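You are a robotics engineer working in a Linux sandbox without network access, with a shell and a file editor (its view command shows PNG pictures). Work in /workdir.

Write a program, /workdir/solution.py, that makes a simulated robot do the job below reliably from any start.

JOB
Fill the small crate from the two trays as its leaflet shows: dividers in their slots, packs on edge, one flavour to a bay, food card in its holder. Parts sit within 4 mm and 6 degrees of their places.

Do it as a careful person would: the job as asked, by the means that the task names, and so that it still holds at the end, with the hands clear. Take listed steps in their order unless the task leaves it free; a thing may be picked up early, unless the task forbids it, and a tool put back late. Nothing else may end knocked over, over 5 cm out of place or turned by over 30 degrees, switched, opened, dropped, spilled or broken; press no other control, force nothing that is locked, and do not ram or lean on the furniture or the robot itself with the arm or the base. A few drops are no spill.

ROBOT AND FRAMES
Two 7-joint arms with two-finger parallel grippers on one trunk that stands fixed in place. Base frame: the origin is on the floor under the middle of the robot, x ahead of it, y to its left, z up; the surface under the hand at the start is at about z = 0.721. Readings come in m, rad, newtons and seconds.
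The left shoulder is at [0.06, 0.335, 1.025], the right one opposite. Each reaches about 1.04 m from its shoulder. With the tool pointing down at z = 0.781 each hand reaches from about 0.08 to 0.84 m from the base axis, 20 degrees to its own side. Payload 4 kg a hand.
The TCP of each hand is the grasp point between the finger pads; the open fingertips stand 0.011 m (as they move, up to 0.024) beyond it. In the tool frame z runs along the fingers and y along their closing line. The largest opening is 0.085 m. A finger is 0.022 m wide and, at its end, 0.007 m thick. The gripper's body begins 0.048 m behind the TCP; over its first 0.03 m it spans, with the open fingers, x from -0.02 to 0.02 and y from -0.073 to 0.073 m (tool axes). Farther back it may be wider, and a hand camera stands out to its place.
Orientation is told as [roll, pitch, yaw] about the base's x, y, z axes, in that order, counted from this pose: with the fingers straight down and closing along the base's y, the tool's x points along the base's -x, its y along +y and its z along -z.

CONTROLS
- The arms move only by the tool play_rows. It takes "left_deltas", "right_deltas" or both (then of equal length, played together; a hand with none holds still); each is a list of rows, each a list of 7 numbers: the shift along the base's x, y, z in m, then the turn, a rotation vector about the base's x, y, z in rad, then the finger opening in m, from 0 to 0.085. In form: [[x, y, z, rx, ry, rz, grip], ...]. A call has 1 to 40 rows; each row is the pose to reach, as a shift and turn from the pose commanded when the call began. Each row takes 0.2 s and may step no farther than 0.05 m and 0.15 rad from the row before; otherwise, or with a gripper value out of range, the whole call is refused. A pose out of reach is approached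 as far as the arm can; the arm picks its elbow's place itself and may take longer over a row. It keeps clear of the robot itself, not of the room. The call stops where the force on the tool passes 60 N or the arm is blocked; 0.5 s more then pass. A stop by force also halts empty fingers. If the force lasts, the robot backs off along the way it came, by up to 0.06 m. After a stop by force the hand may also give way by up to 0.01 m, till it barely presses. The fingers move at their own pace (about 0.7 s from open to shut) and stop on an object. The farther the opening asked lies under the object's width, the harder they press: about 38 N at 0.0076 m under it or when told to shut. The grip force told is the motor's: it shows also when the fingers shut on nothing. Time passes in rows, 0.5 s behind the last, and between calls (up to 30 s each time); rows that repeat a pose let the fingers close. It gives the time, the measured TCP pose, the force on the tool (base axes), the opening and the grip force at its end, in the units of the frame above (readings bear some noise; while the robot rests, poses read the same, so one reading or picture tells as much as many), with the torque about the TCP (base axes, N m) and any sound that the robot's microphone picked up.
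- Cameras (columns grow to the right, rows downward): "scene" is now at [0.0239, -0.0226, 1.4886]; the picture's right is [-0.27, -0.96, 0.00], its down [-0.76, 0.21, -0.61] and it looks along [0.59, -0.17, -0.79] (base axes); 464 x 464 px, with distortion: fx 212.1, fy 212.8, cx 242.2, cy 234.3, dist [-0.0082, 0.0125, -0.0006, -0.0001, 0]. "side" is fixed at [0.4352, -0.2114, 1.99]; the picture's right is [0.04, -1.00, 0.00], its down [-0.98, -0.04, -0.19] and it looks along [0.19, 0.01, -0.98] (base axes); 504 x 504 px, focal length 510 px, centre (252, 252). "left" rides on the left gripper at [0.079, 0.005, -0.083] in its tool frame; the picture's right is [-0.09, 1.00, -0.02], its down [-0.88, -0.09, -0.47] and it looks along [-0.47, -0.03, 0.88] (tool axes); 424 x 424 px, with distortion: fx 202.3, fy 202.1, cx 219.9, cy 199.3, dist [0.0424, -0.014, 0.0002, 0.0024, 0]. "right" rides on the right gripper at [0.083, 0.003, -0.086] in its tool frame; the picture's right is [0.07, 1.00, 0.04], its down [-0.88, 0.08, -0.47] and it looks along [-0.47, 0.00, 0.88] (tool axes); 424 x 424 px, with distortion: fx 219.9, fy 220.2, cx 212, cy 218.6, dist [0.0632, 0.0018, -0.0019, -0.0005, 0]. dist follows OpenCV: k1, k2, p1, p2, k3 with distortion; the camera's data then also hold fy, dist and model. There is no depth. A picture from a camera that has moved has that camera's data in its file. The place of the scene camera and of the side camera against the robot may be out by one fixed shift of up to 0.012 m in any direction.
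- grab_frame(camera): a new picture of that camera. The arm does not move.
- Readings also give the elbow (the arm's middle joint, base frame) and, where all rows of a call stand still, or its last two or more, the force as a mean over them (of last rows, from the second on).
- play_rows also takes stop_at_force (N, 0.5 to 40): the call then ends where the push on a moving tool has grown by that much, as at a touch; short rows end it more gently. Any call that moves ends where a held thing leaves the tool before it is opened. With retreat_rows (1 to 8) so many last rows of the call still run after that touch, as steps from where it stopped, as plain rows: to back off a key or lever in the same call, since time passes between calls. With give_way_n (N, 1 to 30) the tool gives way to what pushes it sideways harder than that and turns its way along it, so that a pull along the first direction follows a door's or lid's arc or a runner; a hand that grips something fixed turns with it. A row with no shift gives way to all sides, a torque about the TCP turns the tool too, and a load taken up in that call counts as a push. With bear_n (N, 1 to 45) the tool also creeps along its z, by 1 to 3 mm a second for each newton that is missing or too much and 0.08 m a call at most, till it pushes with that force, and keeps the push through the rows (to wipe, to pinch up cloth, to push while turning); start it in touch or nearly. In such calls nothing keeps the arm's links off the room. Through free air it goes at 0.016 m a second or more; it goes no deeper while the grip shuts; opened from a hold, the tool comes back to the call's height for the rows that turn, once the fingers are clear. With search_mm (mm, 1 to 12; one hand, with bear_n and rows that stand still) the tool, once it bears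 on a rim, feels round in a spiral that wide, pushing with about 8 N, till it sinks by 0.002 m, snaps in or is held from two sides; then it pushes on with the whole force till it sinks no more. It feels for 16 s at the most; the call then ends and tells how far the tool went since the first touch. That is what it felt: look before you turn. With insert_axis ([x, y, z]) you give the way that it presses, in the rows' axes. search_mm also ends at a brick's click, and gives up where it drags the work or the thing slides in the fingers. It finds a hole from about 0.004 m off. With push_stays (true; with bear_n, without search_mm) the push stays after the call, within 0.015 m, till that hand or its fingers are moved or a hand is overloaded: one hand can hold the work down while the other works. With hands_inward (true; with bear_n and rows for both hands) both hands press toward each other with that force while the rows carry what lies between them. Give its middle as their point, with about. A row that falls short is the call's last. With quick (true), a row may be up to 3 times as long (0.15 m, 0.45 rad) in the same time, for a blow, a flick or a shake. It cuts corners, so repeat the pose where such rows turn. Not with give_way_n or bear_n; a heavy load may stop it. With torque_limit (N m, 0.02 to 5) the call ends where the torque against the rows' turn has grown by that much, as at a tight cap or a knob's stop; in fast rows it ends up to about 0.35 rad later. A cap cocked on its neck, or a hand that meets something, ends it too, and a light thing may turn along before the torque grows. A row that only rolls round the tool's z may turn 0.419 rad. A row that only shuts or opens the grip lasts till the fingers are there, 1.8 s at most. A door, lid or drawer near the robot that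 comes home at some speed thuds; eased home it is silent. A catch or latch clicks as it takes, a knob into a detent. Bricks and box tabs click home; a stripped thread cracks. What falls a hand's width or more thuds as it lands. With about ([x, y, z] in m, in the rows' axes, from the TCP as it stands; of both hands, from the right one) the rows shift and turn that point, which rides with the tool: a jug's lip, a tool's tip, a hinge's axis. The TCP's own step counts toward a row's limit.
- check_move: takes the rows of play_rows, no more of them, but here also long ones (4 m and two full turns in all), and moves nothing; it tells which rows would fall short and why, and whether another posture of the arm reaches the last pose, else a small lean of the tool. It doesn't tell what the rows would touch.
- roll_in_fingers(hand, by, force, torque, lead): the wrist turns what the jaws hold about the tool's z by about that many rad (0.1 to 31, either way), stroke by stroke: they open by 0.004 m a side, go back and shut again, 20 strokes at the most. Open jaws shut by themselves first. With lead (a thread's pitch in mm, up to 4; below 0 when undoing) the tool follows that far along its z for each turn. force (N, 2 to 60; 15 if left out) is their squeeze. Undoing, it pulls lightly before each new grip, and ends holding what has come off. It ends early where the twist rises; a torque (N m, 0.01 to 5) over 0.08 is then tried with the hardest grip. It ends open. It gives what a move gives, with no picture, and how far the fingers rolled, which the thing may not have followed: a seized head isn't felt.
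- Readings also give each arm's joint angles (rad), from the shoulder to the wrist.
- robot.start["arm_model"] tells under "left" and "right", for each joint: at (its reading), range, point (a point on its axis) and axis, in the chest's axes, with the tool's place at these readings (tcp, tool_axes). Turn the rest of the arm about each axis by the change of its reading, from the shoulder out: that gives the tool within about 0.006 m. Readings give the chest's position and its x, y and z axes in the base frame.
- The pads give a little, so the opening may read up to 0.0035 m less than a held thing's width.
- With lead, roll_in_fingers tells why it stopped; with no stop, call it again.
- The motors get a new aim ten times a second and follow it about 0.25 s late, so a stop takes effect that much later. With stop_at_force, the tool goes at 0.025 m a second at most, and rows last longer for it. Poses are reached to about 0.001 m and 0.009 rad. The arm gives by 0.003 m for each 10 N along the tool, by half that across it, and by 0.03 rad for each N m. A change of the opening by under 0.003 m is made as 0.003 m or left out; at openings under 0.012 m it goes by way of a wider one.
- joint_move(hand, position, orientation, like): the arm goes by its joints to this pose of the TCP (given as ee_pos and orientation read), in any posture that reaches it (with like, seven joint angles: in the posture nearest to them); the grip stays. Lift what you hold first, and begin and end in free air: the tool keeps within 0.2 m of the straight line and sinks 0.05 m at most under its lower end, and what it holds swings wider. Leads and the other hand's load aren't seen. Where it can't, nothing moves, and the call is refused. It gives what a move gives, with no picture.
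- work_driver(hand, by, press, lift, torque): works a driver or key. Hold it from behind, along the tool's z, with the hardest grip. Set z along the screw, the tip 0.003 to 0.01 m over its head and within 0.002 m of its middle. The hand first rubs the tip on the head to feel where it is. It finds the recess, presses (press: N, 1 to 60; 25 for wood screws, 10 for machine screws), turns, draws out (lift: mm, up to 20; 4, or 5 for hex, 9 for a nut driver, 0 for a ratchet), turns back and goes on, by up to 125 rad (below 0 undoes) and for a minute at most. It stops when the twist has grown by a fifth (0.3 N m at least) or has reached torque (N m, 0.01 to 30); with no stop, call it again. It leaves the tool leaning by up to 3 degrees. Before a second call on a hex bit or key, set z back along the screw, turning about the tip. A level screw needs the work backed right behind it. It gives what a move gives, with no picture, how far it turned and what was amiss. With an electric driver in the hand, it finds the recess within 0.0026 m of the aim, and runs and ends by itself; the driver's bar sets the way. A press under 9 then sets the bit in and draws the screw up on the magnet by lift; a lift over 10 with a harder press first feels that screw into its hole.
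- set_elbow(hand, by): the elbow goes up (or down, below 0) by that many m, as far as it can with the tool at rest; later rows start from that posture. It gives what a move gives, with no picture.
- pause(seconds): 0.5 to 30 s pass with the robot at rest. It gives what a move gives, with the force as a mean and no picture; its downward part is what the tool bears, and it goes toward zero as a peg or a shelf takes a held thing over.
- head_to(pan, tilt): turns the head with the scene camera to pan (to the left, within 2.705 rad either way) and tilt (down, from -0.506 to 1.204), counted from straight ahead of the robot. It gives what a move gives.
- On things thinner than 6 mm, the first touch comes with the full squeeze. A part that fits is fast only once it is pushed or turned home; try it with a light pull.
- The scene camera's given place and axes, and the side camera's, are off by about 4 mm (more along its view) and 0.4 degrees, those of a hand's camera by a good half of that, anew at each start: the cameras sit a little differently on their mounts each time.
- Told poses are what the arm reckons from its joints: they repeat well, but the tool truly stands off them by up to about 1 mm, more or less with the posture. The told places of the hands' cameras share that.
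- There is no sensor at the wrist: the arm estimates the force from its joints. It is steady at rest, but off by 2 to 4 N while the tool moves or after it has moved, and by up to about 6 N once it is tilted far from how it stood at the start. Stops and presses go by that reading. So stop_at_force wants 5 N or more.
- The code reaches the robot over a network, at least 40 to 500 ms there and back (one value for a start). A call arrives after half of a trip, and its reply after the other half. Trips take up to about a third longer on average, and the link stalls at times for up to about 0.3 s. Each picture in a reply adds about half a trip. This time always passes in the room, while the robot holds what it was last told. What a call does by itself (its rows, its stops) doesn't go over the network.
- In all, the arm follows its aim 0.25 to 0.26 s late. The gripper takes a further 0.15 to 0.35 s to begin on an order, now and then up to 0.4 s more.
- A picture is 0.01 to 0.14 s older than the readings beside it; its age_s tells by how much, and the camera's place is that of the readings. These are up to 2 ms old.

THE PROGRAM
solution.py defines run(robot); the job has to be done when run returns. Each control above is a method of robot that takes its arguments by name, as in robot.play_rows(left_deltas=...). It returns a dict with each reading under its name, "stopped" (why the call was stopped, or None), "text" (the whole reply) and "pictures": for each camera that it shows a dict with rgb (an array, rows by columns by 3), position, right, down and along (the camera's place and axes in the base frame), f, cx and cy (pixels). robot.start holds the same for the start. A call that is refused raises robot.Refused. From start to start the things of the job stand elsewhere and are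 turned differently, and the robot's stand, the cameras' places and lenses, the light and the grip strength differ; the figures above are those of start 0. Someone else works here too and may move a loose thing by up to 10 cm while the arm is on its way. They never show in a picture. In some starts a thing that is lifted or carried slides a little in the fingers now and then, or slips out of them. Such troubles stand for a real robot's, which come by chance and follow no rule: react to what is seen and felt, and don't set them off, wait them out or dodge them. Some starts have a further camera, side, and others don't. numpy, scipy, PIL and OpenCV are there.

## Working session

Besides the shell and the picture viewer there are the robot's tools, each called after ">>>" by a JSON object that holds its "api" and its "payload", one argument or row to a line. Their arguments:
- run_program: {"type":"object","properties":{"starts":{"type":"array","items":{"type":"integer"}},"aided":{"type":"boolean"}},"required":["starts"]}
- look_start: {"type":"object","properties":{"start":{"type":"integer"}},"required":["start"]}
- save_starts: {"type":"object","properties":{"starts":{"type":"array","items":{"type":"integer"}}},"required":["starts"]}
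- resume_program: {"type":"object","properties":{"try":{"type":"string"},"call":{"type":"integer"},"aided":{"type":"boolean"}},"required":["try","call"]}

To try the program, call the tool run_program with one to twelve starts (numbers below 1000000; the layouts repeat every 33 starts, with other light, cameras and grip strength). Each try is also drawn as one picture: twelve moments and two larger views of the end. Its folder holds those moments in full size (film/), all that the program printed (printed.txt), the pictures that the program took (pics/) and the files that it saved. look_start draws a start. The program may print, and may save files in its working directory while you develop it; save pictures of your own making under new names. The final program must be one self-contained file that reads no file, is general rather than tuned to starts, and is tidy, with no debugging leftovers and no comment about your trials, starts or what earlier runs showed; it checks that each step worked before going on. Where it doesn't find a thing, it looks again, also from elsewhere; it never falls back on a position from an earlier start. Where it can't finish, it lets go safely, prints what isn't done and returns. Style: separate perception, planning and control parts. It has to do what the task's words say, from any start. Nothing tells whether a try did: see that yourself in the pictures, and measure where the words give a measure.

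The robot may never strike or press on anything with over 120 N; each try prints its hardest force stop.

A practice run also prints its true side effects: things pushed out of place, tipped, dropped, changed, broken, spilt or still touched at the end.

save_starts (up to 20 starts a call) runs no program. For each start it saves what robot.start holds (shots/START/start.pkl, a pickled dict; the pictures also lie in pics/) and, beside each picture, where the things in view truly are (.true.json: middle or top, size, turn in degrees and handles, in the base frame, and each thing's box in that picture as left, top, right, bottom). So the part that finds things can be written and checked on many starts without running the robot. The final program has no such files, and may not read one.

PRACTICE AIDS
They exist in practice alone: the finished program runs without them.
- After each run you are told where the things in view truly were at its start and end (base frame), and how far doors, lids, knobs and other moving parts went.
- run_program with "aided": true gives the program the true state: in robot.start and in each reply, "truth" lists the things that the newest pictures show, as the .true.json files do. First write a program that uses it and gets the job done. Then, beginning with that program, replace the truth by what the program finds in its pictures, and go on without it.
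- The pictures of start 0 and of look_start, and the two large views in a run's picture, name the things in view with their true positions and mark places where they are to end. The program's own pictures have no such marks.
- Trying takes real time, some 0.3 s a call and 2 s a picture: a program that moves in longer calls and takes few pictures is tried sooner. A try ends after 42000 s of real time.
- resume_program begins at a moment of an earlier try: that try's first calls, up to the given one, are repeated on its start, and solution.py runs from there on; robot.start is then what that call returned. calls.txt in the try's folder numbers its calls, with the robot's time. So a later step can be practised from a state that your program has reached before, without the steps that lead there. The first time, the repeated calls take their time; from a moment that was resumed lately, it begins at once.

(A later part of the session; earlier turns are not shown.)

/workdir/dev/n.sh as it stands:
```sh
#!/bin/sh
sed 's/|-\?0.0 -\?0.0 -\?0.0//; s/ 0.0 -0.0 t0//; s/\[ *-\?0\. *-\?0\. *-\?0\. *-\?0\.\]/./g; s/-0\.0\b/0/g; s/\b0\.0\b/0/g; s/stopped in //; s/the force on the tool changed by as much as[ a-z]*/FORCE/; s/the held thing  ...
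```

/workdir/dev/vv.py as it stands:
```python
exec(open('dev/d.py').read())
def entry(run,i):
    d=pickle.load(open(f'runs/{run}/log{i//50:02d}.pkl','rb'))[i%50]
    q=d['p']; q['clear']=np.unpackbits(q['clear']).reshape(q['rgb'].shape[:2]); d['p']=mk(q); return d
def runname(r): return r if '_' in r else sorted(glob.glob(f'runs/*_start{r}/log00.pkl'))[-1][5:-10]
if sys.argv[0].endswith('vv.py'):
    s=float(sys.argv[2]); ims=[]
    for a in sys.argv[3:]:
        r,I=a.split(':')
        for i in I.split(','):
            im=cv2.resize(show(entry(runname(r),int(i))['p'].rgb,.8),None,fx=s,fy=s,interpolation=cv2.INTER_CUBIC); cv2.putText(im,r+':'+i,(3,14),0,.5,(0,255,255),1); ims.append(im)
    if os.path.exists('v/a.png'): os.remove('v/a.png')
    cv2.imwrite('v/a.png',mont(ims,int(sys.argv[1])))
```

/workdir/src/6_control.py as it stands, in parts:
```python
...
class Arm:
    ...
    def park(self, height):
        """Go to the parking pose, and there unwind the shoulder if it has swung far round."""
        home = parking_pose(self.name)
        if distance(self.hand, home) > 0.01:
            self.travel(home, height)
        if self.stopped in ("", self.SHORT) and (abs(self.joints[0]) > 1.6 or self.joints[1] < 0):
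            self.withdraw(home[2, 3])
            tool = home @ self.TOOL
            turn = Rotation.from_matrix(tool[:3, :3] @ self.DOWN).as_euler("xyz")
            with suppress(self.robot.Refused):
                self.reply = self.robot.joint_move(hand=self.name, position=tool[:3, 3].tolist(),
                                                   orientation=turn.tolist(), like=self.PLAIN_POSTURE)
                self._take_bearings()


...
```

```bash
cd /workdir; grep -v "^    " runs/048_start308/notes.txt | head -42 | sed 's/stopped in//; s/the force on the tool changed by as much as/F/' | cut -c1-190; echo; grep -B6 "PRINT.*divider 2" runs/048_start120/notes.txt | sed 's/stopped in//; s/the force on the tool changed by as much as/F/' | cut -c1-190;  grep -B6 "PRINT.*divider 4" runs/048_start222/notes.txt | sed 's/stopped in//; s/the force on the tool changed by as much as/F/' | cut -c1-190
```

```text
  JOINT_MOVE 3 left None [-0.379, 0.286, 0.072, 1.63, 0.094, 1.466, 0.429]
calib share 0.88
survey t 136.9 crate 714.7 21.3 720.3|-4.5 0.0 -0.0 [ 1.4  3.4  6.7  0.1  0.1 -0.1] [ 0.5  1.6 -4.1  0.3  0.   0.2]
T call 53 t 145.0 divider left lean 10 [ 0. -0. -0. -0.] [ 0. -0. -0. -0.] [-210.  117.] > [  0. 117.]
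  locate #22  0.0 -0.0 0.0|0.0 0.0 -0.0 TRUE card 2.0 -0.5 0.7|0.7 0.0 -0.0 t0
  crate #23 True -0.3 0.8 0.0|0.1 0.0 -0.0 52 59
  held #23 -4.0 0.0 0.0|-0.0 0.0 0.0 w 3.9 f 33 TRUE card 2.6 0.3 0.6|0.3 -0.1 0.0 t0
  ! 65 left t 178.3  row 13 (left hand): F  [] [-2.3, -1.1, 3.8] tip [  0. 117. 115.]
  ! 67 left t 181.4  row 4 (left hand): F w [] [-0.3, -0.1, 2.8] tip [ -0. 118. 115.]
  ! 69 left t 184.6  row 4 (left hand): F w [] [-1.5, 0.3, 2.2] tip [ -0. 116. 115.]
  ! 71 left t 187.6  row 4 (left hand): F w [] [0.0, -0.7, 2.8] tip [ -1. 120. 114.]
  ! 73 left t 191.1  row 4 (left hand): F w [] [0.1, 1.0, 2.2] tip [  1. 115. 115.]
  ! 76 left t 203.7  row 24 (left hand): F  [] [0.0, 0.5, 1.4] tip [-208.  112.  116.]
PRINT divider 1: the divider does not go down into its seat
calib share 0.88
  crate #35 True 0.4 -0.2 0.0|0.1 0.0 -0.0 145 72
  locate #35 divider 1 NONE
  crate #36 True -0.9 0.8 0.0|-0.0 0.0 -0.0 68 56
  locate #36 divider 1 NONE
  crate #37 True -0.2 0.1 0.0|-0.0 0.0 -0.0 56 60
  locate #37 divider 1 NONE
  crate #38 True 1.9 -1.5 0.0|-0.1 0.0 -0.0 127 70
  locate #38 divider 1 NONE
  crate #39 True -0.3 -0.1 0.0|-0.0 0.0 -0.0 140 69
  locate #39 divider 1 NONE
survey t 352.7 crate 720.8 21.7 721.0|-5.5 0.0 -0.0 [ 1.4  3.3  6.5  0.   0.1 -0.2] [ 0.6  1.7 -5.4  0.2  0.1  0.1]
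T call 138 t 360.5 divider left lean 10 [ 0. -0. -0. -0.] [ 0. -0. -0. -0.] [-219.  135.] > [ -0. 117.]
  locate #50  0.0 -0.0 0.0|0.0 0.0 -0.0 TRUE card 0.6 -0.5 0.0|-0.9 0.0 -0.0 t0
  crate #51 True -1.2 1.5 0.0|0.0 0.0 -0.0 33 58
  held #51 -4.5 0.0 -0.0|-0.0 0.0 0.0 w 3.9 f 33 TRUE card 1.4 -0.1 0.9|0.5 0.0 -0.1 t0
  ! 150 left t 393.1  row 10 (left hand): F  [] [-0.6, 0.8, 2.2] tip [  1. 117. 126.]
  ! 152 left t 396.5  row 5 (left hand): F w [] [-0.1, 0.7, 2.7] tip [  1. 119. 124.]
  ! 154 left t 399.6  row 4 (left hand): F w [] [-0.7, 0.1, 0.5] tip [  1. 116. 122.]
  ! 156 left t 403.1  row 6 (left hand): F w [] [-2.2, -0.5, 2.8] tip [  1. 119. 115.]
  ! 158 left t 406.3  row 4 (left hand): F w [] [-1.1, -0.1, 2.6] tip [  1. 114. 115.]
  ! 161 left t 419.2  row 24 (left hand): F  [] [-0.9, -0.4, 2.1] tip [-217.  130.  115.]
PRINT divider 1: the divider does not go down into its seat
calib share 0.86
  crate #63 True 0.5 0.2 0.0|0.1 0.0 -0.0 147 73
  locate #63 divider 1 NONE
  crate #64 True -1.4 0.2 0.0|-0.1 0.0 -0.0 68 56
  locate #64 divider 1 NONE

  locate #24 divider 1 -0.0 0.0 0.0|-0.0 0.0 -0.0 TRUE card 1.2 0.5 -0.2|-0.1 0.0 -0.0 t0
T call 65 t 174.4 divider right lean 10 [ 0. -0. -0. -0.] [0. 0. 0. 0.] [-162. -109.] > [-0. 39.]
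  locate #25  -0.0 -0.5 0.0|-0.0 0.0 -0.0 TRUE card 0.9 0.3 -0.2|-0.1 0.0 -0.0 t0
  crate #26 True -0.1 0.1 0.0|-0.1 0.0 -0.0 107 61
  held #26 0.8 0.0 -0.0|-0.0 0.0 0.0 w 4.1 f 37 TRUE card 0.8 0.2 0.3|-0.5 0.2 0.1 t0
  ! 77 right t 206.2  row 7 (right hand): the held thing left the tool; the commanded  [] [-0.5, 1.5, 2.2] tip [ -5.  39. 130.]
PRINT divider 2: the divider slipped out while lowering
  locate #30 divider 3 0.0 0.0 0.0|-0.0 0.0 -0.0 TRUE card 1.0 -1.0 0.5|0.5 0.0 -0.0 t0
T call 97 t 273.6 divider right lean 10 [ 0. -0. -0. -0.] [0. 0. 0. 0.] [-161.  107.] > [   0. -117.]
  locate #31  0.0 1.0 0.0|-0.0 0.0 -0.0 TRUE card -0.5 -0.8 0.5|0.4 0.0 -0.0 t0
  crate #32 True 0.6 -0.7 0.0|0.1 0.0 -0.0 68 50
  held #32 -1.2 0.0 -0.0|-0.0 0.0 0.0 w 4.1 f 25 TRUE card -0.9 -0.3 0.5|0.4 0.4 0.2 t0
  ! 108 right t 304.2  row 14 (right hand): the held thing left the tool; the commanded ['heard: thud'] [1.7, -0.9, 0.4] tip [  -2. -117.  161.]
PRINT divider 4: the divider slipped out while bringing a divider in
```

```bash
cd /workdir && grep "held #\|^T call" runs/048_start308/notes.txt | head -14 | cut -c1-150; grep -n "def strip_end_costs" -B42 -A48 src/2_parts.py; python dev/vv.py 2 1.6 048_start308:23,51
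```

```text
T call 53 t 145.0 divider left lean 10 [ 0. -0. -0. -0.] [ 0. -0. -0. -0.] [-210.  117.] > [  0. 117.]
  held #23 -4.0 0.0 0.0|-0.0 0.0 0.0 w 3.9 f 33 TRUE card 2.6 0.3 0.6|0.3 -0.1 0.0 t0
T call 138 t 360.5 divider left lean 10 [ 0. -0. -0. -0.] [ 0. -0. -0. -0.] [-219.  135.] > [ -0. 117.]
  held #51 -4.5 0.0 -0.0|-0.0 0.0 0.0 w 3.9 f 33 TRUE card 1.4 -0.1 0.9|0.5 0.0 -0.1 t0
T call 223 t 578.3 divider left lean 10 [ 0. -0. -0. -0.] [ 0. -0. -0. -0.] [-226.  154.] > [ -0. 117.]
  held #79 -4.0 0.0 0.0|-0.0 0.0 0.0 w 3.9 f 33 TRUE card -0.9 -0.5 0.8|0.1 -0.1 -0.3 t0
T call 238 t 617.3 divider left lean 10 [ 0. -0. -0. -0.] [ 0. -0. -0. -0.] [-194.  108.] > [ 0. 39.]
  held #82 -3.8 0.0 -0.0|-0.0 0.0 0.0 w 3.9 f 32 TRUE card 0.7 0.4 0.2|-0.4 -0.0 -0.0 t0
T call 254 t 662.9 divider right lean 10 [ 0. -0. -0. -0.] [0. 0. 0. 0.] [-224. -119.] > [  0. -39.]
  held #86 -1.8 0.0 0.0|-0.0 0.0 0.0 w 3.9 f 33 TRUE card -1.5 0.8 -1.1|0.6 0.1 0.0 t0
T call 271 t 704.1 divider right lean 10 [ 0. -0. -0. -0.] [0. 0. 0. 0.] [-199. -110.] > [   0. -117.]
  held #89 -1.0 0.0 -0.0|-0.0 0.0 0.0 w 3.9 f 33 TRUE card -1.6 1.9 -0.2|0.4 -0.1 0.1 t0
T call 287 t 749.3 strawberry left lean 5 [ 0. -0. -0. -0.] [ 0. -0. -0. -0.] [-225.  365.] > [  0. 180.]
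  held #92 -0.1 0.3 -0.6|-0.1 0.0 0.0 sc 0.85 w 20.3 f 6 TRUE stra 0.0 -0.2 0.3|-0.5 0.0 0.0 t0
200-
201-
202-def find_dividers_across(picture, level):
203-    """Scores and poses of the dividers that span the crate, whose frame is raised to their tops."""
204-    found = []
205-    for y in BAYS_Y:
206-        for score, top in find_strips([picture], level @ pose((0, y, 0)), (0, 0.04), 24 * DEG,
207-                                      DIVIDER, 0.35):
208-            local = relative(level, top)
209-            found.append((score, top @ pose((-local[0, 3] / local[0, 0], 0, 0))))
210-    return [(score, top) for score, top in keep_best(found, DIVIDER_GAPS)
211-            if not apart(top, level, RIM_INNER)]
212-
213-
214-def centre_strip(pictures, top, shape, reach):
215-    """Shift a thin part along its length to where both its upright ends show, and score it."""
216-    shifts = span(reach, 0.0005)
217-    strength = np.ones(len(shifts))
218-    for end in (-shape.length / 2, shape.length / 2):
219-        sums, counts = np.zeros((2, len(shifts)))
220-        for picture in pictures:
221-            face = np.sign(relative(top, picture.camera)[1, 3]) * shape.thickness / 2
222-            points = grid(shifts + end, np.arange(0, -0.03, -0.002), face)[..., (0, 2, 1)]
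223-            (before, seen), (after, seen_too) = (picture.sample(apply(top, points + (step, 0, 0)))
224-                                                 for step in (-0.0015, 0.0015))
225-            change = np.linalg.norm(np.log((after + 10) / (before + 10)), axis=-1)
226-            whole = (seen & seen_too).all(1)
227-            sums += np.tanh(change / 0.5).mean(1) * whole
228-            counts += whole
229-        strength *= sums / np.maximum(counts, 1) + 0.05
230-    top = top @ pose((shifts[strength.argmax()], 0, 0))
231-    body = strip_map(pictures, top, span(shape.length / 2, 0.002), span(0.001, 0.0005), shape)
232-    return body.max(1).mean() * np.sqrt(strength.max()), top
233-
234-
235-def find_thin_parts(pictures, frame, reach, turn, shape):
236-    """Scores and poses of the dividers or cards near the frame's level plane, best first."""
237-    found = [centre_strip(pictures, top, shape, 0.04)
238-             for _, top in find_strips(pictures, frame, reach, turn, shape, 0.3)]
239-    return keep_best(found, (0.95 * shape.length, 0.008))
240-
241-
242:def strip_end_costs(picture, top, shape, shifts):
243-    """For each shift along its length: how ill the far end of a thin part's top edge fits."""
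244-    xs = shape.length / 2 + np.arange(shifts[0] - 0.02, shifts[-1] + 0.006, shifts[1] - shifts[0])
245-    known = xs < shape.length / 2 + shifts[0]
246-    flank = shape.thickness / 2 + 0.002
247-
248-    def levels(y):
249-        colours = picture.sample(apply(top, grid(xs, (y - flank, y, y + flank))))[0]
250-        level = np.log(colours + 15)
251-        return np.moveaxis(level - 0.6 * level.mean(-1, keepdims=True), 1, 0)
252-
253-    def yellowness(y):
254-        left, middle, right = levels(y)[:, known]
255-        return (2 * middle - left - right).mean(0) @ (1, 1, -1.5)
256-
257-    left, middle, right = levels(max(span(0.002, 0.00025), key=yellowness))
258-    own = np.linalg.norm(middle - np.median(middle[known], 0), axis=1)
259-    behind = np.min([np.linalg.norm(middle - left * share - right * (1 - share), axis=1)
260-                     for share in np.linspace(0, 1, 5)], 0)
261-    costs = np.cumsum(own - behind)
262-    return np.interp(shape.length / 2 + shifts, xs + (xs[1] - xs[0]) / 2, costs)
263-
264-
265-def rigid_fit(before, after):
266-    """The level motion that takes the ends of the first top edges nearest to the second's."""
267-    ends = [(0.08, 0, 0), (-0.08, 0, 0)]
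268-    old = np.concatenate([apply(top, ends) for top in before])[:, :2]
269-    new = np.concatenate([apply(facing(top, like), ends) for top, like in zip(after, before)])[:, :2]
270-    turn = np.angle(np.vdot((old - old.mean(0)) @ (1, 1j), (new - new.mean(0)) @ (1, 1j)))
271-    return pose((*new.mean(0), 0), turn) @ pose((*-old.mean(0), 0))
272-
273-
```

View /workdir/v/a.png

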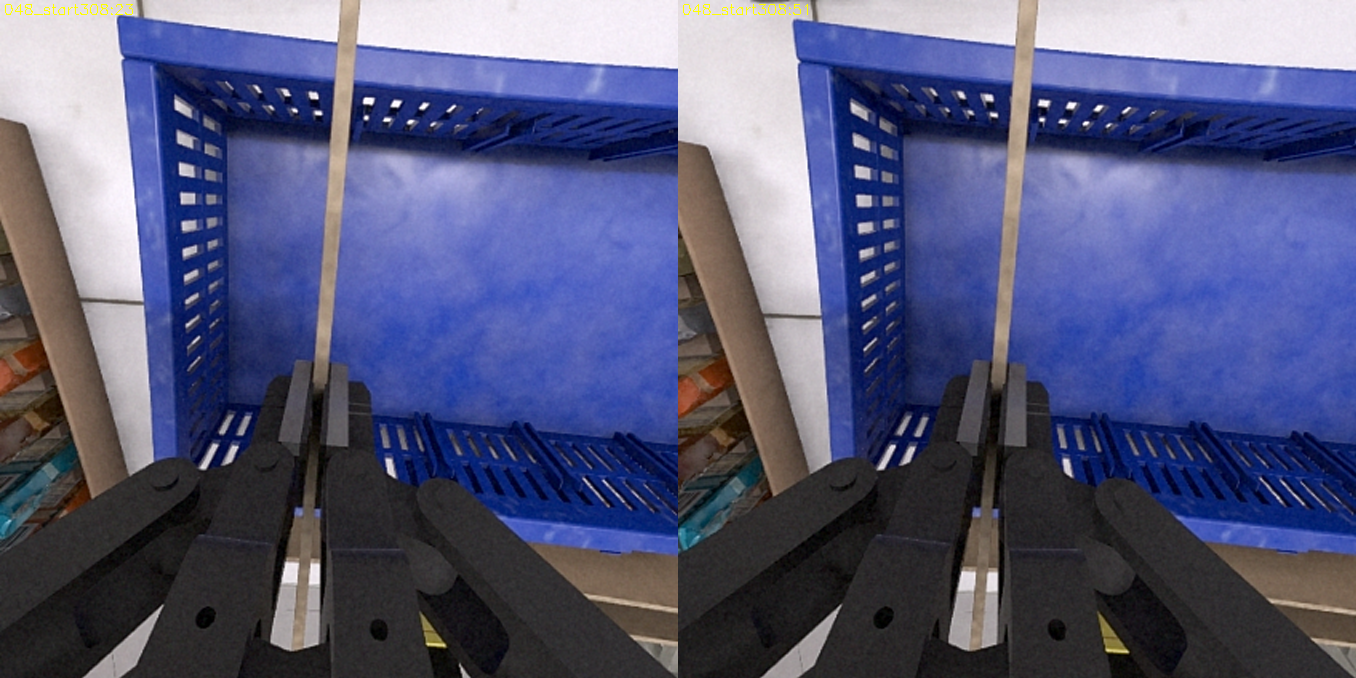

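```bash
cd /workdir && wc -l src/* && cat src/0_head.py src/1_picture.py
```

```text
  137 src/0_head.py
  237 src/1_picture.py
  273 src/2_parts.py
   64 src/4_reach.py
  164 src/5_plan.py
  183 src/6_control.py
  282 src/7_survey.py
  259 src/8_job.py
 1599 total
"""Fill the small crate as its leaflet shows: dividers, packs by flavour, food card.

Lengths are in metres and angles in radians. A pose is a 4 x 4 matrix in the base frame.
The crate's frame lies on the table under the middle of its rim, y along its length.
A part's frame lies in the middle of its top edge, x along that edge and z up.
A hand's frame lies between the shut fingertips, x toward its camera and z toward its wrist.
"""
from collections import namedtuple
from contextlib import suppress
from copy import copy
from dataclasses import dataclass, field
from functools import cache, cached_property
from heapq import heappop, heappush
from itertools import product

import cv2
import numpy as np
from scipy.ndimage import uniform_filter1d
from scipy.optimize import least_squares, linear_sum_assignment, minimize
from scipy.spatial.transform import Rotation

DEG = np.pi / 180

# ======================================================================================
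# The things of the job and the robot's build
# ======================================================================================

# least_lean: how far the hand has to lean for its camera to see the far end of the held part.
Shape = namedtuple("Shape", "name length thickness height rest_top grip_depth least_lean")
DIVIDER = Shape("divider", 0.197, 0.004, 0.062, 0.068, 0.015, 10 * DEG)
PACK = Shape("pack", 0.186, 0.021, 0.088, 0.092, 0.013, 0.0)
CARD = Shape("food card", 0.110, 0.002, 0.070, 0.076, 0.015, 20 * DEG)

# The bays from left to right, as the leaflet shows them with the card holder in front.
FLAVOURS = ("strawberry", "pandan", "vanilla", "chocolate", "orange")
ALLOWED_SHIFT, ALLOWED_TURN = 0.004, 6 * DEG

RIM_HEIGHT = 0.099
RIM_OUTER = (0.1125, 0.2055)
RIM_INNER = (0.1004, 0.1934)
CRATE_FLOOR = 0.004
SLOTS_Y = (0.117, 0.039, -0.039, -0.117)
BAYS_Y = (0.156, 0.078, 0.0, -0.078, -0.156)
BAY_PITCH = 0.0243
HOLDER_X, HOLDER_TOP = -0.1165, 0.122
TRAY_RIB = 0.016

TABLE_GUESS, WORK_AHEAD = 0.72, 0.68
SHOULDERS = {"left": np.array([0.06, 0.335, 1.025]), "right": np.array([0.06, -0.335, 1.025])}
UPPER_ARM, FOREARM, HAND_LENGTH = 0.421, 0.314, 0.333
TIP_BEYOND_TCP = 0.024
FINGER_WIDTH = 0.022
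WIDE_OPEN = 0.085


# ======================================================================================
# Geometry
# ======================================================================================

def pose(position=(0, 0, 0), heading=0.0, side=0.0, lean=0.0):
    """Turn by heading about z, tip by side about x, then lean the z axis back toward -x."""
    matrix = np.eye(4)
    matrix[:3, :3] = Rotation.from_euler("ZXY", [heading, side, -lean]).as_matrix()
    matrix[:3, 3] = position
    return matrix


def angles_of(matrix):
    """Heading, side and lean of a pose."""
    return Rotation.from_matrix(matrix[:3, :3]).as_euler("ZXY") * (1, 1, -1)


def heading_of(matrix):
    return np.arctan2(-matrix[0, 1], matrix[1, 1])


def shifted(matrix, shift):
    """The pose moved along the base's axes."""
    return pose(shift) @ matrix


def raised(matrix, height):
    return shifted(matrix, (0, 0, height))


def at_height(matrix, height):
    return raised(matrix, height - matrix[2, 3])


def apply(matrix, points):
    return np.asarray(points, float) @ matrix[:3, :3].T + matrix[:3, 3]


def relative(frame, matrix):
    """The pose as seen in the given frame."""
    return np.linalg.solve(frame, matrix)


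def facing(top, like):
    """The part's pose, end for end if that brings it nearer to the other."""
    return top if top[:3, 0] @ like[:3, 0] >= 0 else top @ pose(heading=np.pi)


def turn_between(first, second):
    return Rotation.from_matrix(second[:3, :3] @ first[:3, :3].T).as_rotvec()


def between(first, second, share):
    matrix = first + (second - first) * share
    turn = Rotation.from_rotvec(turn_between(first, second) * share)
    matrix[:3, :3] = turn.as_matrix() @ first[:3, :3]
    return matrix


def distance(first, second):
    return np.linalg.norm(first[:3, 3] - second[:3, 3])


def apart(first, second, gaps):
    """Whether the first pose lies off the second by more than the gaps along its x or y."""
    return (abs(relative(second, first)[:2, 3]) > gaps).any()


def wrap(angle, period=2 * np.pi):
    return (angle + period / 2) % period - period / 2


def grid(xs, ys, z=0.0):
    """Points of a level plane as an array of len(xs) x len(ys) x 3."""
    return np.stack(np.broadcast_arrays(np.asarray(xs)[:, None], np.asarray(ys)[None], z), -1)


def span(half, step):
    count = int(round(half / step))
    return np.arange(-count, count + 1) * step


# ======================================================================================
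# Perception: pictures and the crate
# ======================================================================================

class Picture:
    """A camera picture that can be read at points of the room."""

    def __init__(self, data, hand=None, opening=0.0, mount=np.zeros(6), white=np.ones(3)):
        self.rgb = np.asarray(data["rgb"], np.float32)
        self.focal = np.array([data["f"], data.get("fy", data["f"])])
        self.centre = np.array([data["cx"], data["cy"]]) - 0.5
        self.dist = data.get("dist", (0, 0, 0, 0, 0))
        self.told = pose(data["position"])
        axes = np.array([data["right"], data["down"], data["along"]]).T
        self.told[:3, :3] = Rotation.from_matrix(axes).as_matrix()
        self.hand, self.white = hand, white
        self.set_mount(mount)
        self.clear = np.ones(self.rgb.shape[:2], np.float32)
        if hand is not None:
            self._mask_gripper(opening)

    @cached_property
    def grey(self):
        return np.log(cv2.GaussianBlur(self.rgb[..., :2].mean(-1), (0, 0), 0.5) + 20)

    def set_mount(self, mount):
        """Correct the told camera pose by a shift and a rotation vector in its own axes."""
        error = pose(mount[:3])
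        error[:3, :3] = Rotation.from_rotvec(mount[3:]).as_matrix()
        self.camera = self.told @ error

    def _mask_gripper(self, opening):
        gap = opening / 2 - 0.001
        tip = 0.013 * (opening / WIDE_OPEN) ** 3 - 0.003
        finger = [(0.013, gap, tip), (0.013, gap + 0.012, tip),
                  (0.016, gap, 0.045), (0.016, gap + 0.016, 0.045)]
        links = [(0.018, gap, tip + 0.036), (0.018, gap + 0.036, tip + 0.04),
                 (0.022, gap - 0.002, 0.09), (0.022, 0.08, 0.095), (0.022, 0.075, 0.065)]
        palm = [(0.02, 0.0, 0.078), (0.02, 0.05, 0.078), (0.035, 0.0, 0.11), (0.035, 0.05, 0.11)]
        for piece, mirror in product((finger, links, palm), (1, -1)):
            corners = [(x * flip, y * mirror, z) for x, y, z in piece for flip in (1, -1)]
            self._mask(apply(self.hand, corners))

    def _mask(self, corners):
        pixels = self.project(corners, limit=np.inf).clip(-5000, 5000)
        cv2.fillConvexPoly(self.clear, cv2.convexHull(pixels.round().astype(np.int32)), 0)

    def past(self, held, shape):
        """The same picture without what a part hides that has this pose in the hand."""
        picture = copy(self)
        picture.clear = self.clear.copy()
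        half = np.array([shape.length / 2 + 0.008, shape.thickness / 2 + 0.002])
        corners = [(*half * (x, y), z)
                   for x, y, z in product((1, -1), (1, -1), (0.002, -shape.height - 0.01))]
        picture._mask(apply(self.hand @ held, corners))
        return picture

    def project(self, points, limit=3.0):
        local = (points - self.camera[:3, 3]) @ self.camera[:3, :3]
        depth = np.maximum(local[..., 2], 1e-3)
        x, y = local[..., 0] / depth, local[..., 1] / depth
        k1, k2, p1, p2, k3 = self.dist
        square = x * x + y * y
        r = np.minimum(square, 3.0)
        gain = 1 + r * (k1 + r * (k2 + r * k3))
        pixels = np.stack([x * gain + 2 * p1 * x * y + p2 * (r + 2 * x * x),
                           y * gain + p1 * (r + 2 * y * y) + 2 * p2 * x * y], -1)
        pixels = pixels * self.focal + self.centre
        pixels[square > limit] = -1000
        return pixels

    def read(self, pixels, layer=None):
        """Values of a layer (the colours by default) at the pixels, and which are in view."""
        layer = self.rgb if layer is None else layer
        flat = pixels.reshape(-1, 2).astype(np.float32)
        count = len(flat)
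        flat = np.pad(flat, ((0, -count % 1024), (0, 0))).reshape(-1, 1024, 2)
        values = cv2.remap(layer, flat, None, cv2.INTER_LINEAR)
        clear = cv2.remap(self.clear, flat, None, cv2.INTER_LINEAR)
        shape = pixels.shape[:-1]
        return (values.reshape(-1, *layer.shape[2:])[:count].reshape(shape + layer.shape[2:]),
                clear.ravel()[:count].reshape(shape) > 0.99)

    def sample(self, points, layer=None):
        return self.read(self.project(points), layer)


def blueness(rgb):
    excess = (rgb[..., 2] - rgb[..., :2].max(-1)) / (rgb[..., 2] + 20)
    return np.clip((excess - 0.10) / 0.2, 0, 1).astype(np.float32)


def rim_outline(half, step):
    """Points along the straight parts of a rim edge, with their outward normals."""
    points, normals = [], []
    for axis, sign in product((0, 1), (-1, 1)):
        for along in span(RIM_INNER[1 - axis] - 0.006, step):
            point, normal = [along, along, RIM_HEIGHT], [0, 0, 0]
            point[axis], normal[axis] = sign * half[axis], sign
            points.append(point)
            normals.append(normal)
    return np.array(points), np.array(normals, float)


def search_crate(pictures, guess, reach, turn, step, heights=(0.0,)):
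    """The pose near the guess whose rim is blue and whose surroundings are not, and its score."""
    edge, normals = rim_outline(RIM_OUTER, 0.025)
    on_rim, beside = edge - normals * max(0.006, step), edge + normals * max(0.006, 1.5 * step)
    shifts = np.concatenate([grid(span(reach[0], step), span(reach[1], step), z).reshape(-1, 3)
                             for z in heights])
    layers = [blueness(cv2.GaussianBlur(p.rgb, (0, 0), 0.8)) for p in pictures]
    best = (-np.inf, guess)
    for angle in span(turn, step / 0.25):
        turned = guess @ pose(heading=angle)
        score = 0
        for picture, layer in zip(pictures, layers):
            wall_shows = ((relative(turned, picture.camera)[:3, 3] - edge) * normals).sum(1) > 0
            probes = np.stack([on_rim, np.where(wall_shows[:, None], beside * (1, 1, 0), beside)])
            blue, seen = picture.sample(apply(turned, probes) + shifts[:, None, None], layer)
            score = score + ((blue[:, 0] - blue[:, 1]) * seen.all(1)).mean(1)
        index = score.argmax()
        if score[index] > best[0]:
            best = (score[index], shifted(turned, shifts[index]))
    return best[1], best[0] / len(pictures)


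class Rim:
    """Fits the crate's pose, and if asked the cameras' mounts, to the rim's two top edges."""

    def __init__(self):
        outer, outer_normals = rim_outline(RIM_OUTER, 0.005)
        inner, inner_normals = rim_outline(RIM_INNER, 0.005)
        self.points = np.concatenate([outer, inner])
        self.off_rim = np.concatenate([outer_normals, -inner_normals])
        self.is_outer = np.arange(len(self.points)) < len(outer)
        self.along = np.cross(self.off_rim, (0, 0, 1))

    def distinct(self, picture, crate):
        """False for the outer edges that merge with the blue wall under them."""
        to_camera = relative(crate, picture.camera)[:3, 3] - self.points
        return ~self.is_outer | ((to_camera * self.off_rim).sum(1) <= 0)

    def count(self, indices):
        """How many of these points lie on the long sides and how many on the short ones."""
        long_side = self.off_rim[indices, 0] != 0
        return np.array([long_side.sum(), (~long_side).sum()])

    def in_view(self, picture, crate):
        """The count of the edge points that the picture's camera could see."""
        seen = [picture.sample(apply(crate, self.points + self.off_rim * side))[1]
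                for side in (-0.007, 0.007)]
        return self.count(seen[0] & seen[1] & self.distinct(picture, crate))

    def edges(self, picture, crate, window):
        """Indices of the edge points found, their pixels and the edge's normals there."""
        points = apply(crate, self.points)
        pixels = picture.project(points)
        tangent = picture.project(apply(crate, self.points + self.along * 1e-3)) - pixels
        off_rim = picture.project(apply(crate, self.points + self.off_rim * 1e-3)) - pixels
        normal = tangent[:, ::-1] * (1, -1) / (np.linalg.norm(tangent, axis=1)[:, None] + 1e-9)
        normal *= np.sign((normal * off_rim).sum(1))[:, None]
        steps = span(window + 2, 0.5)
        profile, seen = picture.read(pixels[:, None] + normal[:, None] * steps[:, None],
                                     cv2.GaussianBlur(picture.rgb, (0, 0), 0.7))
        slope = np.linalg.norm(profile[:, 2:] - profile[:, :-2], axis=-1)
        slope[:, :3] = slope[:, -3:] = 0
        rows, peak = np.arange(len(points)), slope.argmax(1).clip(3, slope.shape[1] - 4)
        before, top, after = (slope[rows, peak + k] for k in (-1, 0, 1))
        offset = steps[peak + 1] + 0.25 * (before - after) / (before - 2 * top + after - 1e-6)
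        good = (seen.all(1) & (top > 8) & (before > 0) & (after > 0)
                & (blueness(profile[rows, peak - 3]) > 0.3) & self.distinct(picture, crate))
        return np.flatnonzero(good), (pixels + normal * offset[:, None])[good], normal[good]

    def errors(self, picture, crate, edges):
        indices, pixels, normals = edges
        return ((picture.project(apply(crate, self.points[indices])) - pixels) * normals).sum(1)

    def support(self, picture, crate):
        """The count of the edge points that lie where the pose has them."""
        edges = self.edges(picture, crate, 3)
        return self.count(edges[0][abs(self.errors(picture, crate, edges)) < 0.8])

    def _solve(self, sightings, spread, windows, first=0.0):
        """The unknowns, each likely within its spread, that make the rim agree with the pictures.

        sightings(unknowns) gives pairs of a picture and the crate's pose.
        """
        def residuals(values, found):
            return np.concatenate([self.errors(*pair, edges) for pair, edges
                                   in zip(sightings(values * spread), found)] + [values])

        values = first / np.array(spread)
        for window in windows:
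            found = [self.edges(*pair, window) for pair in sightings(values * spread)]
            values = least_squares(residuals, values, args=(found,), loss="soft_l1", f_scale=0.3,
                                   xtol=1e-4, ftol=1e-5, max_nfev=25).x
        return values * spread

    def fit(self, picture, crate, windows):
        """The crate's pose at the same height, seeking its edges within the windows' pixels."""
        def moved(values):
            return crate @ pose((*values[:2], 0), values[2])

        return moved(self._solve(lambda values: [(picture, moved(values))],
                                 (0.02, 0.02, 5 * DEG), windows))

    def calibrate(self, groups, crate):
        """The crate's pose, the mount of each group's camera, and the share of the rim that fits.

        Each arm may stand a little off its told poses, so it gets a shift of its own. The fit
        starts from several heights and leaves the pictures with the best mounts.
        """
        def unpack(values):
            return crate @ pose(values[:3], values[3]), values[4:].reshape(len(groups), -1)

        def sightings(values):
            fitted, arms = unpack(values)
            for group, arm in zip(groups, arms):
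                for picture in group:
                    picture.set_mount(arm[:6])
                    yield picture, shifted(fitted, arm[6:])

        def share(values):
            return np.percentile([self.support(*pair).sum() / max(self.in_view(*pair).sum(), 1)
                                  for pair in sightings(values)], 20)

        arm_spread = [0.004] * 3 + [0.4 * DEG] * 3 + [0.0005] * 3
        spread = [0.02] * 3 + [5 * DEG] + arm_spread * len(groups)
        best = max((self._solve(sightings, spread, (6, 4, 3, 2, 2), np.eye(len(spread))[2] * height)
                    for height in (-0.003, 0.002, 0.007)), key=share)
        fitted, arms = unpack(best)
        return fitted, arms[:, :6], share(best)


RIM = Rim()
```

```bash
cd /workdir && cat src/2_parts.py
```

```text
# ======================================================================================
# Perception: packs, dividers and the card
# ======================================================================================

PACK_GAPS, DIVIDER_GAPS = (0.16, 0.017), (0.1, 0.03)

# The print on a pack's top edge: the flavour's name between two rows of diamonds and two zigzags.
# The shades are 1 where the ink is lighter than the wrapper and -1 where it is darker.
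DIAMONDS_X, DIAMOND_PITCH, DIAMOND_HALF = 0.0547, 0.0094, 0.0032
ZIGZAG_X = 0.0817
PRINT_HALF = np.array([0.084, 0.007])
Label = namedtuple("Label", "length height offset shade diamond_shade")
LABELS = {"strawberry": Label(0.0655, 0.0058, 0.0003, -1, 1),
          "pandan": Label(0.0570, 0.0093, -0.0006, -1, 1),
          "vanilla": Label(0.0586, 0.0098, -0.0007, -1, -1),
          "chocolate": Label(0.0652, 0.0070, -0.0001, 1, 1),
          "orange": Label(0.0586, 0.0089, 0.0001, -1, 1)}
PLAINLY_SEEN = 0.5
SeenPack = namedtuple("SeenPack", "score top flavour")


def keep_best(found, gaps):
    """Of overlapping finds, each beginning with its score and its pose, the best ones."""
    kept = []
    for find in sorted(found, key=lambda find: -find[0]):
        if all(apart(find[1], other[1], gaps) for other in kept):
            kept.append(find)
    return kept


def lettering(flavour, xs, ys):
    """The ink of the flavour's name at the points of a grid on the pack's top edge."""
    label, ink = LABELS[flavour], np.zeros((160, 960), np.uint8)
    cv2.putText(ink, flavour.upper(), (40, 120), cv2.FONT_HERSHEY_SIMPLEX, 4, 255, 12)
    left, top, width, height = cv2.boundingRect(ink)
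    soft = cv2.GaussianBlur(ink / np.float32(255), (0, 0), 0.0007 * height / label.height)
    pixels = grid(left + width * (0.5 + (xs - label.offset) / label.length),
                  top + height * (0.5 - ys / label.height))[..., :2] - 0.5
    return cv2.remap(soft, pixels.astype(np.float32), None, cv2.INTER_LINEAR)


def pack_print(flavour, xs, ys):
    """The shade of the print at the points of a grid on the pack's top edge."""
    x, y = np.meshgrid(abs(xs), abs(ys), indexing="ij")
    nearest = np.round((x - DIAMONDS_X) / DIAMOND_PITCH).clip(-1, 1) * DIAMOND_PITCH + DIAMONDS_X
    diamonds = np.clip((DIAMOND_HALF - abs(x - nearest) - y) / 0.002 + 0.5, 0, 1)
    teeth = ZIGZAG_X - 0.0047 + abs(wrap(y, 0.0065))
    zigzag = np.clip(np.minimum(x - teeth, ZIGZAG_X - x) / 0.0015 + 0.5, 0, 1)
    label = LABELS[flavour]
    return label.shade * lettering(flavour, xs, ys) + label.diamond_shade * diamonds - zigzag


def print_detail(grey, seen, step):
    """What changes along a grid's x within a diamond's pitch, all brought to the same contrast.

    This drops long glints and shadows, and lets faint print count as much as bold print.
    """
    def window(length, width):
        return int(width / step) | 1, int(length / step) | 1

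    grey, pitch, around = np.float32(grey), window(DIAMOND_PITCH, 0), window(0.024, 0.008)
    seen = cv2.erode(np.float32(seen), np.ones(pitch[::-1], np.uint8))
    detail = (grey - cv2.blur(grey, pitch)) * seen
    energy = cv2.blur(detail ** 2, around) / (cv2.blur(seen, around) + 0.01)
    return detail / np.sqrt(energy + 0.012 ** 2), seen


def print_in(pictures, points, step):
    """The mean detail that the pictures show at a grid of points, and where any shows it."""
    details, seen = np.sum([print_detail(*picture.sample(points, picture.grey), step)
                            for picture in pictures], 0)
    return details / seen.clip(1), seen.clip(0, 1)


@cache
def print_models(flavour, step):
    """The detail of a flavour's print, either way round."""
    shade = 0.25 * pack_print(flavour, *(span(half, step) for half in PRINT_HALF))
    model = print_detail(shade, np.ones(shade.shape), step)[0]
    return model, model[::-1, ::-1].copy()


def print_score(correlate, detail, seen, model):
    """How well the detail agrees with the part of the model that is in view; 1 at best."""
    return correlate(detail, model) / np.maximum(correlate(seen, model ** 2),
                                                 0.7 * (model ** 2).sum())


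def find_packs(pictures, frame, reach, turn):
    """The packs whose top edges lie near the frame's level plane, best first."""
    def correlate(image, kernel):
        return cv2.matchTemplate(image, kernel, cv2.TM_CCORR)

    step, found = 0.001, []
    points = grid(*(span(half, step) for half in PRINT_HALF + reach))
    for angle in span(turn, 2 * DEG):
        turned = frame @ pose(heading=angle)
        detail, seen = print_in(pictures, apply(turned, points), step)
        for flavour in FLAVOURS:
            score = np.max([print_score(correlate, detail, seen, model)
                            for model in print_models(flavour, step)], 0)
            peaks = score >= cv2.dilate(score, np.ones((9, 9), np.uint8)).clip(PLAINLY_SEEN)
            for index in np.argwhere(peaks):
                shift = (index - np.array(score.shape) // 2) * step
                found.append(SeenPack(score[tuple(index)], turned @ pose((*shift, 0)), flavour))
    return keep_best(found, PACK_GAPS)


def fit_pack(pictures, top, flavour, spreads):
    """The pack that fits best nearby.

    The spreads tell how far x, y, z (in mm), heading and lean (in degrees) are likely to be off.
    """
    step, spreads = 0.0007, np.array(spreads)
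    points = grid(*(span(half, step) for half in PRINT_HALF))

    def moved(values):
        change = values * (spreads > 0) * (0.001, 0.001, 0.001, DEG, DEG)
        return top @ pose(change[:3], change[3], 0, change[4])

    def score(values):
        detail, seen = print_in(pictures, apply(moved(values), points), step)
        return max(print_score(np.vdot, detail, seen, model)
                   for model in print_models(flavour, step))

    def cost(values):
        return 0.01 * np.square(values / spreads.clip(1)).sum() - score(values)

    def refined(first):
        return minimize(cost, first, method="Nelder-Mead", options=dict(
            initial_simplex=np.r_[[first], first + 0.7 * np.eye(5)], xatol=0.05, fatol=1e-3)).x

    coarse = product(*(span(2 * spread * (spread > 2), 1.5) for spread in spreads))
    best = min(map(refined, sorted(map(np.array, coarse), key=cost)[:3]), key=cost)
    return SeenPack(score(best), moved(best), flavour)


ON_THE_LEVEL, AT_ANY_HEIGHT, IN_THE_FINGERS = (2, 2, 0, 2, 0), (2, 2, 5, 2, 0), (2, 1, 7, 1, 3)


def white_of(pictures):
    """The colour cast of a camera, from the bright, pale pixels of its pictures."""
    pixels = np.concatenate([p.rgb[::4, ::4][p.clear[::4, ::4] > 0] for p in pictures])
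    pale = pixels[(pixels.min(1) > 0.68 * pixels.max(1)) & (pixels.max(1) < 250)]
    white = np.median(pale[pale[:, 1] >= np.median(pale[:, 1])], 0)
    return white / white[1]


def hue_of(colours, white):
    level = np.log(np.asarray(colours) / white + 10)
    return level[..., [0, 2]] - level[..., [1]]


def card_tint(colours, white, shape):
    """How far the colours are those of a divider's board, or of the yellow card: 0 to 1."""
    red, blue = np.moveaxis(hue_of(colours, white), -1, 0)
    pale, full = (0.10, 0.22) if shape is CARD else (0.04, 0.12)
    return np.clip((-blue - pale) / (full - pale), 0, 1) * (red > -0.1) * (red < 0.35)


def strip_evidence(picture, frame, xs, ys, shape):
    """For each point: whether a lit, thin edge runs through it, its tint, and if it is in view."""
    inside, outside = shape.thickness / 2 - 0.0010, shape.thickness / 2 + 0.0014
    points = apply(frame, grid(xs, ys))
    samples = [picture.sample(points + frame[:3, 1] * offset)
               for offset in (-inside, inside, -outside, outside)]
    colours = uniform_filter1d(np.stack([colour for colour, _ in samples]), 3, 1)
    seen = np.all([visible for _, visible in samples], 0)
    levels = np.log(colours + 10)
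    steps = levels[:2] - levels[2:]
    uneven = np.sqrt(((levels[0] - levels[1]) ** 2).mean(-1))
    edges = np.sqrt((steps ** 2).mean(-1)).min(0) - 0.4 * uneven
    lit = steps[..., :2].mean(-1).max(0) > 0.03
    tint = card_tint(colours[:2].mean(0), picture.white, shape)
    return np.tanh(edges.clip(0) / 0.12) * lit * seen, tint, seen


def strip_map(pictures, frame, xs, ys, shape):
    """How well the pictures agree that a thin part's top edge runs through each point."""
    edges, tints, seen = map(np.array, zip(*(strip_evidence(picture, frame, xs, ys, shape)
                                             for picture in pictures)))
    agreement = np.sqrt(edges).sum(0) / seen.sum(0).clip(min(2, len(pictures)))
    return np.where(seen, tints, 1).min(0) * agreement ** 2


def find_strips(pictures, frame, reach, turn, shape, threshold):
    """Scores and poses of thin top edges near the frame's level plane; their ends are rough."""
    step = 0.002
    xs, ys = span(reach[0] + shape.length / 2, step), span(reach[1], 0.0005)
    found = []
    for angle in span(turn, 0.6 * DEG):
        turned = frame @ pose(heading=angle)
        score = uniform_filter1d(strip_map(pictures, turned, xs, ys, shape),
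                                 int(shape.length / step) | 1, 0, mode="constant")
        score[abs(xs) > reach[0] + step / 2] = 0
        peaks = (score > threshold) & (score >= cv2.dilate(score, np.ones((1, 9), np.uint8)))
        found += [(score[i, j], turned @ pose((xs[i], ys[j], 0)))
                  for i, j in np.argwhere(peaks) if i % 8 == len(xs) // 2 % 8]
    return keep_best(found, (0.05, 0.008))


def find_dividers_across(picture, level):
    """Scores and poses of the dividers that span the crate, whose frame is raised to their tops."""
    found = []
    for y in BAYS_Y:
        for score, top in find_strips([picture], level @ pose((0, y, 0)), (0, 0.04), 24 * DEG,
                                      DIVIDER, 0.35):
            local = relative(level, top)
            found.append((score, top @ pose((-local[0, 3] / local[0, 0], 0, 0))))
    return [(score, top) for score, top in keep_best(found, DIVIDER_GAPS)
            if not apart(top, level, RIM_INNER)]


def centre_strip(pictures, top, shape, reach):
    """Shift a thin part along its length to where both its upright ends show, and score it."""
    shifts = span(reach, 0.0005)
    strength = np.ones(len(shifts))
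    for end in (-shape.length / 2, shape.length / 2):
        sums, counts = np.zeros((2, len(shifts)))
        for picture in pictures:
            face = np.sign(relative(top, picture.camera)[1, 3]) * shape.thickness / 2
            points = grid(shifts + end, np.arange(0, -0.03, -0.002), face)[..., (0, 2, 1)]
            (before, seen), (after, seen_too) = (picture.sample(apply(top, points + (step, 0, 0)))
                                                 for step in (-0.0015, 0.0015))
            change = np.linalg.norm(np.log((after + 10) / (before + 10)), axis=-1)
            whole = (seen & seen_too).all(1)
            sums += np.tanh(change / 0.5).mean(1) * whole
            counts += whole
        strength *= sums / np.maximum(counts, 1) + 0.05
    top = top @ pose((shifts[strength.argmax()], 0, 0))
    body = strip_map(pictures, top, span(shape.length / 2, 0.002), span(0.001, 0.0005), shape)
    return body.max(1).mean() * np.sqrt(strength.max()), top


def find_thin_parts(pictures, frame, reach, turn, shape):
    """Scores and poses of the dividers or cards near the frame's level plane, best first."""
    found = [centre_strip(pictures, top, shape, 0.04)
             for _, top in find_strips(pictures, frame, reach, turn, shape, 0.3)]
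    return keep_best(found, (0.95 * shape.length, 0.008))


def strip_end_costs(picture, top, shape, shifts):
    """For each shift along its length: how ill the far end of a thin part's top edge fits."""
    xs = shape.length / 2 + np.arange(shifts[0] - 0.02, shifts[-1] + 0.006, shifts[1] - shifts[0])
    known = xs < shape.length / 2 + shifts[0]
    flank = shape.thickness / 2 + 0.002

    def levels(y):
        colours = picture.sample(apply(top, grid(xs, (y - flank, y, y + flank))))[0]
        level = np.log(colours + 15)
        return np.moveaxis(level - 0.6 * level.mean(-1, keepdims=True), 1, 0)

    def yellowness(y):
        left, middle, right = levels(y)[:, known]
        return (2 * middle - left - right).mean(0) @ (1, 1, -1.5)

    left, middle, right = levels(max(span(0.002, 0.00025), key=yellowness))
    own = np.linalg.norm(middle - np.median(middle[known], 0), axis=1)
    behind = np.min([np.linalg.norm(middle - left * share - right * (1 - share), axis=1)
                     for share in np.linspace(0, 1, 5)], 0)
    costs = np.cumsum(own - behind)
    return np.interp(shape.length / 2 + shifts, xs + (xs[1] - xs[0]) / 2, costs)


def rigid_fit(before, after):
    """The level motion that takes the ends of the first top edges nearest to the second's."""
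    ends = [(0.08, 0, 0), (-0.08, 0, 0)]
    old = np.concatenate([apply(top, ends) for top in before])[:, :2]
    new = np.concatenate([apply(facing(top, like), ends) for top, like in zip(after, before)])[:, :2]
    turn = np.angle(np.vdot((old - old.mean(0)) @ (1, 1j), (new - new.mean(0)) @ (1, 1j)))
    return pose((*new.mean(0), 0), turn) @ pose((*-old.mean(0), 0))
```

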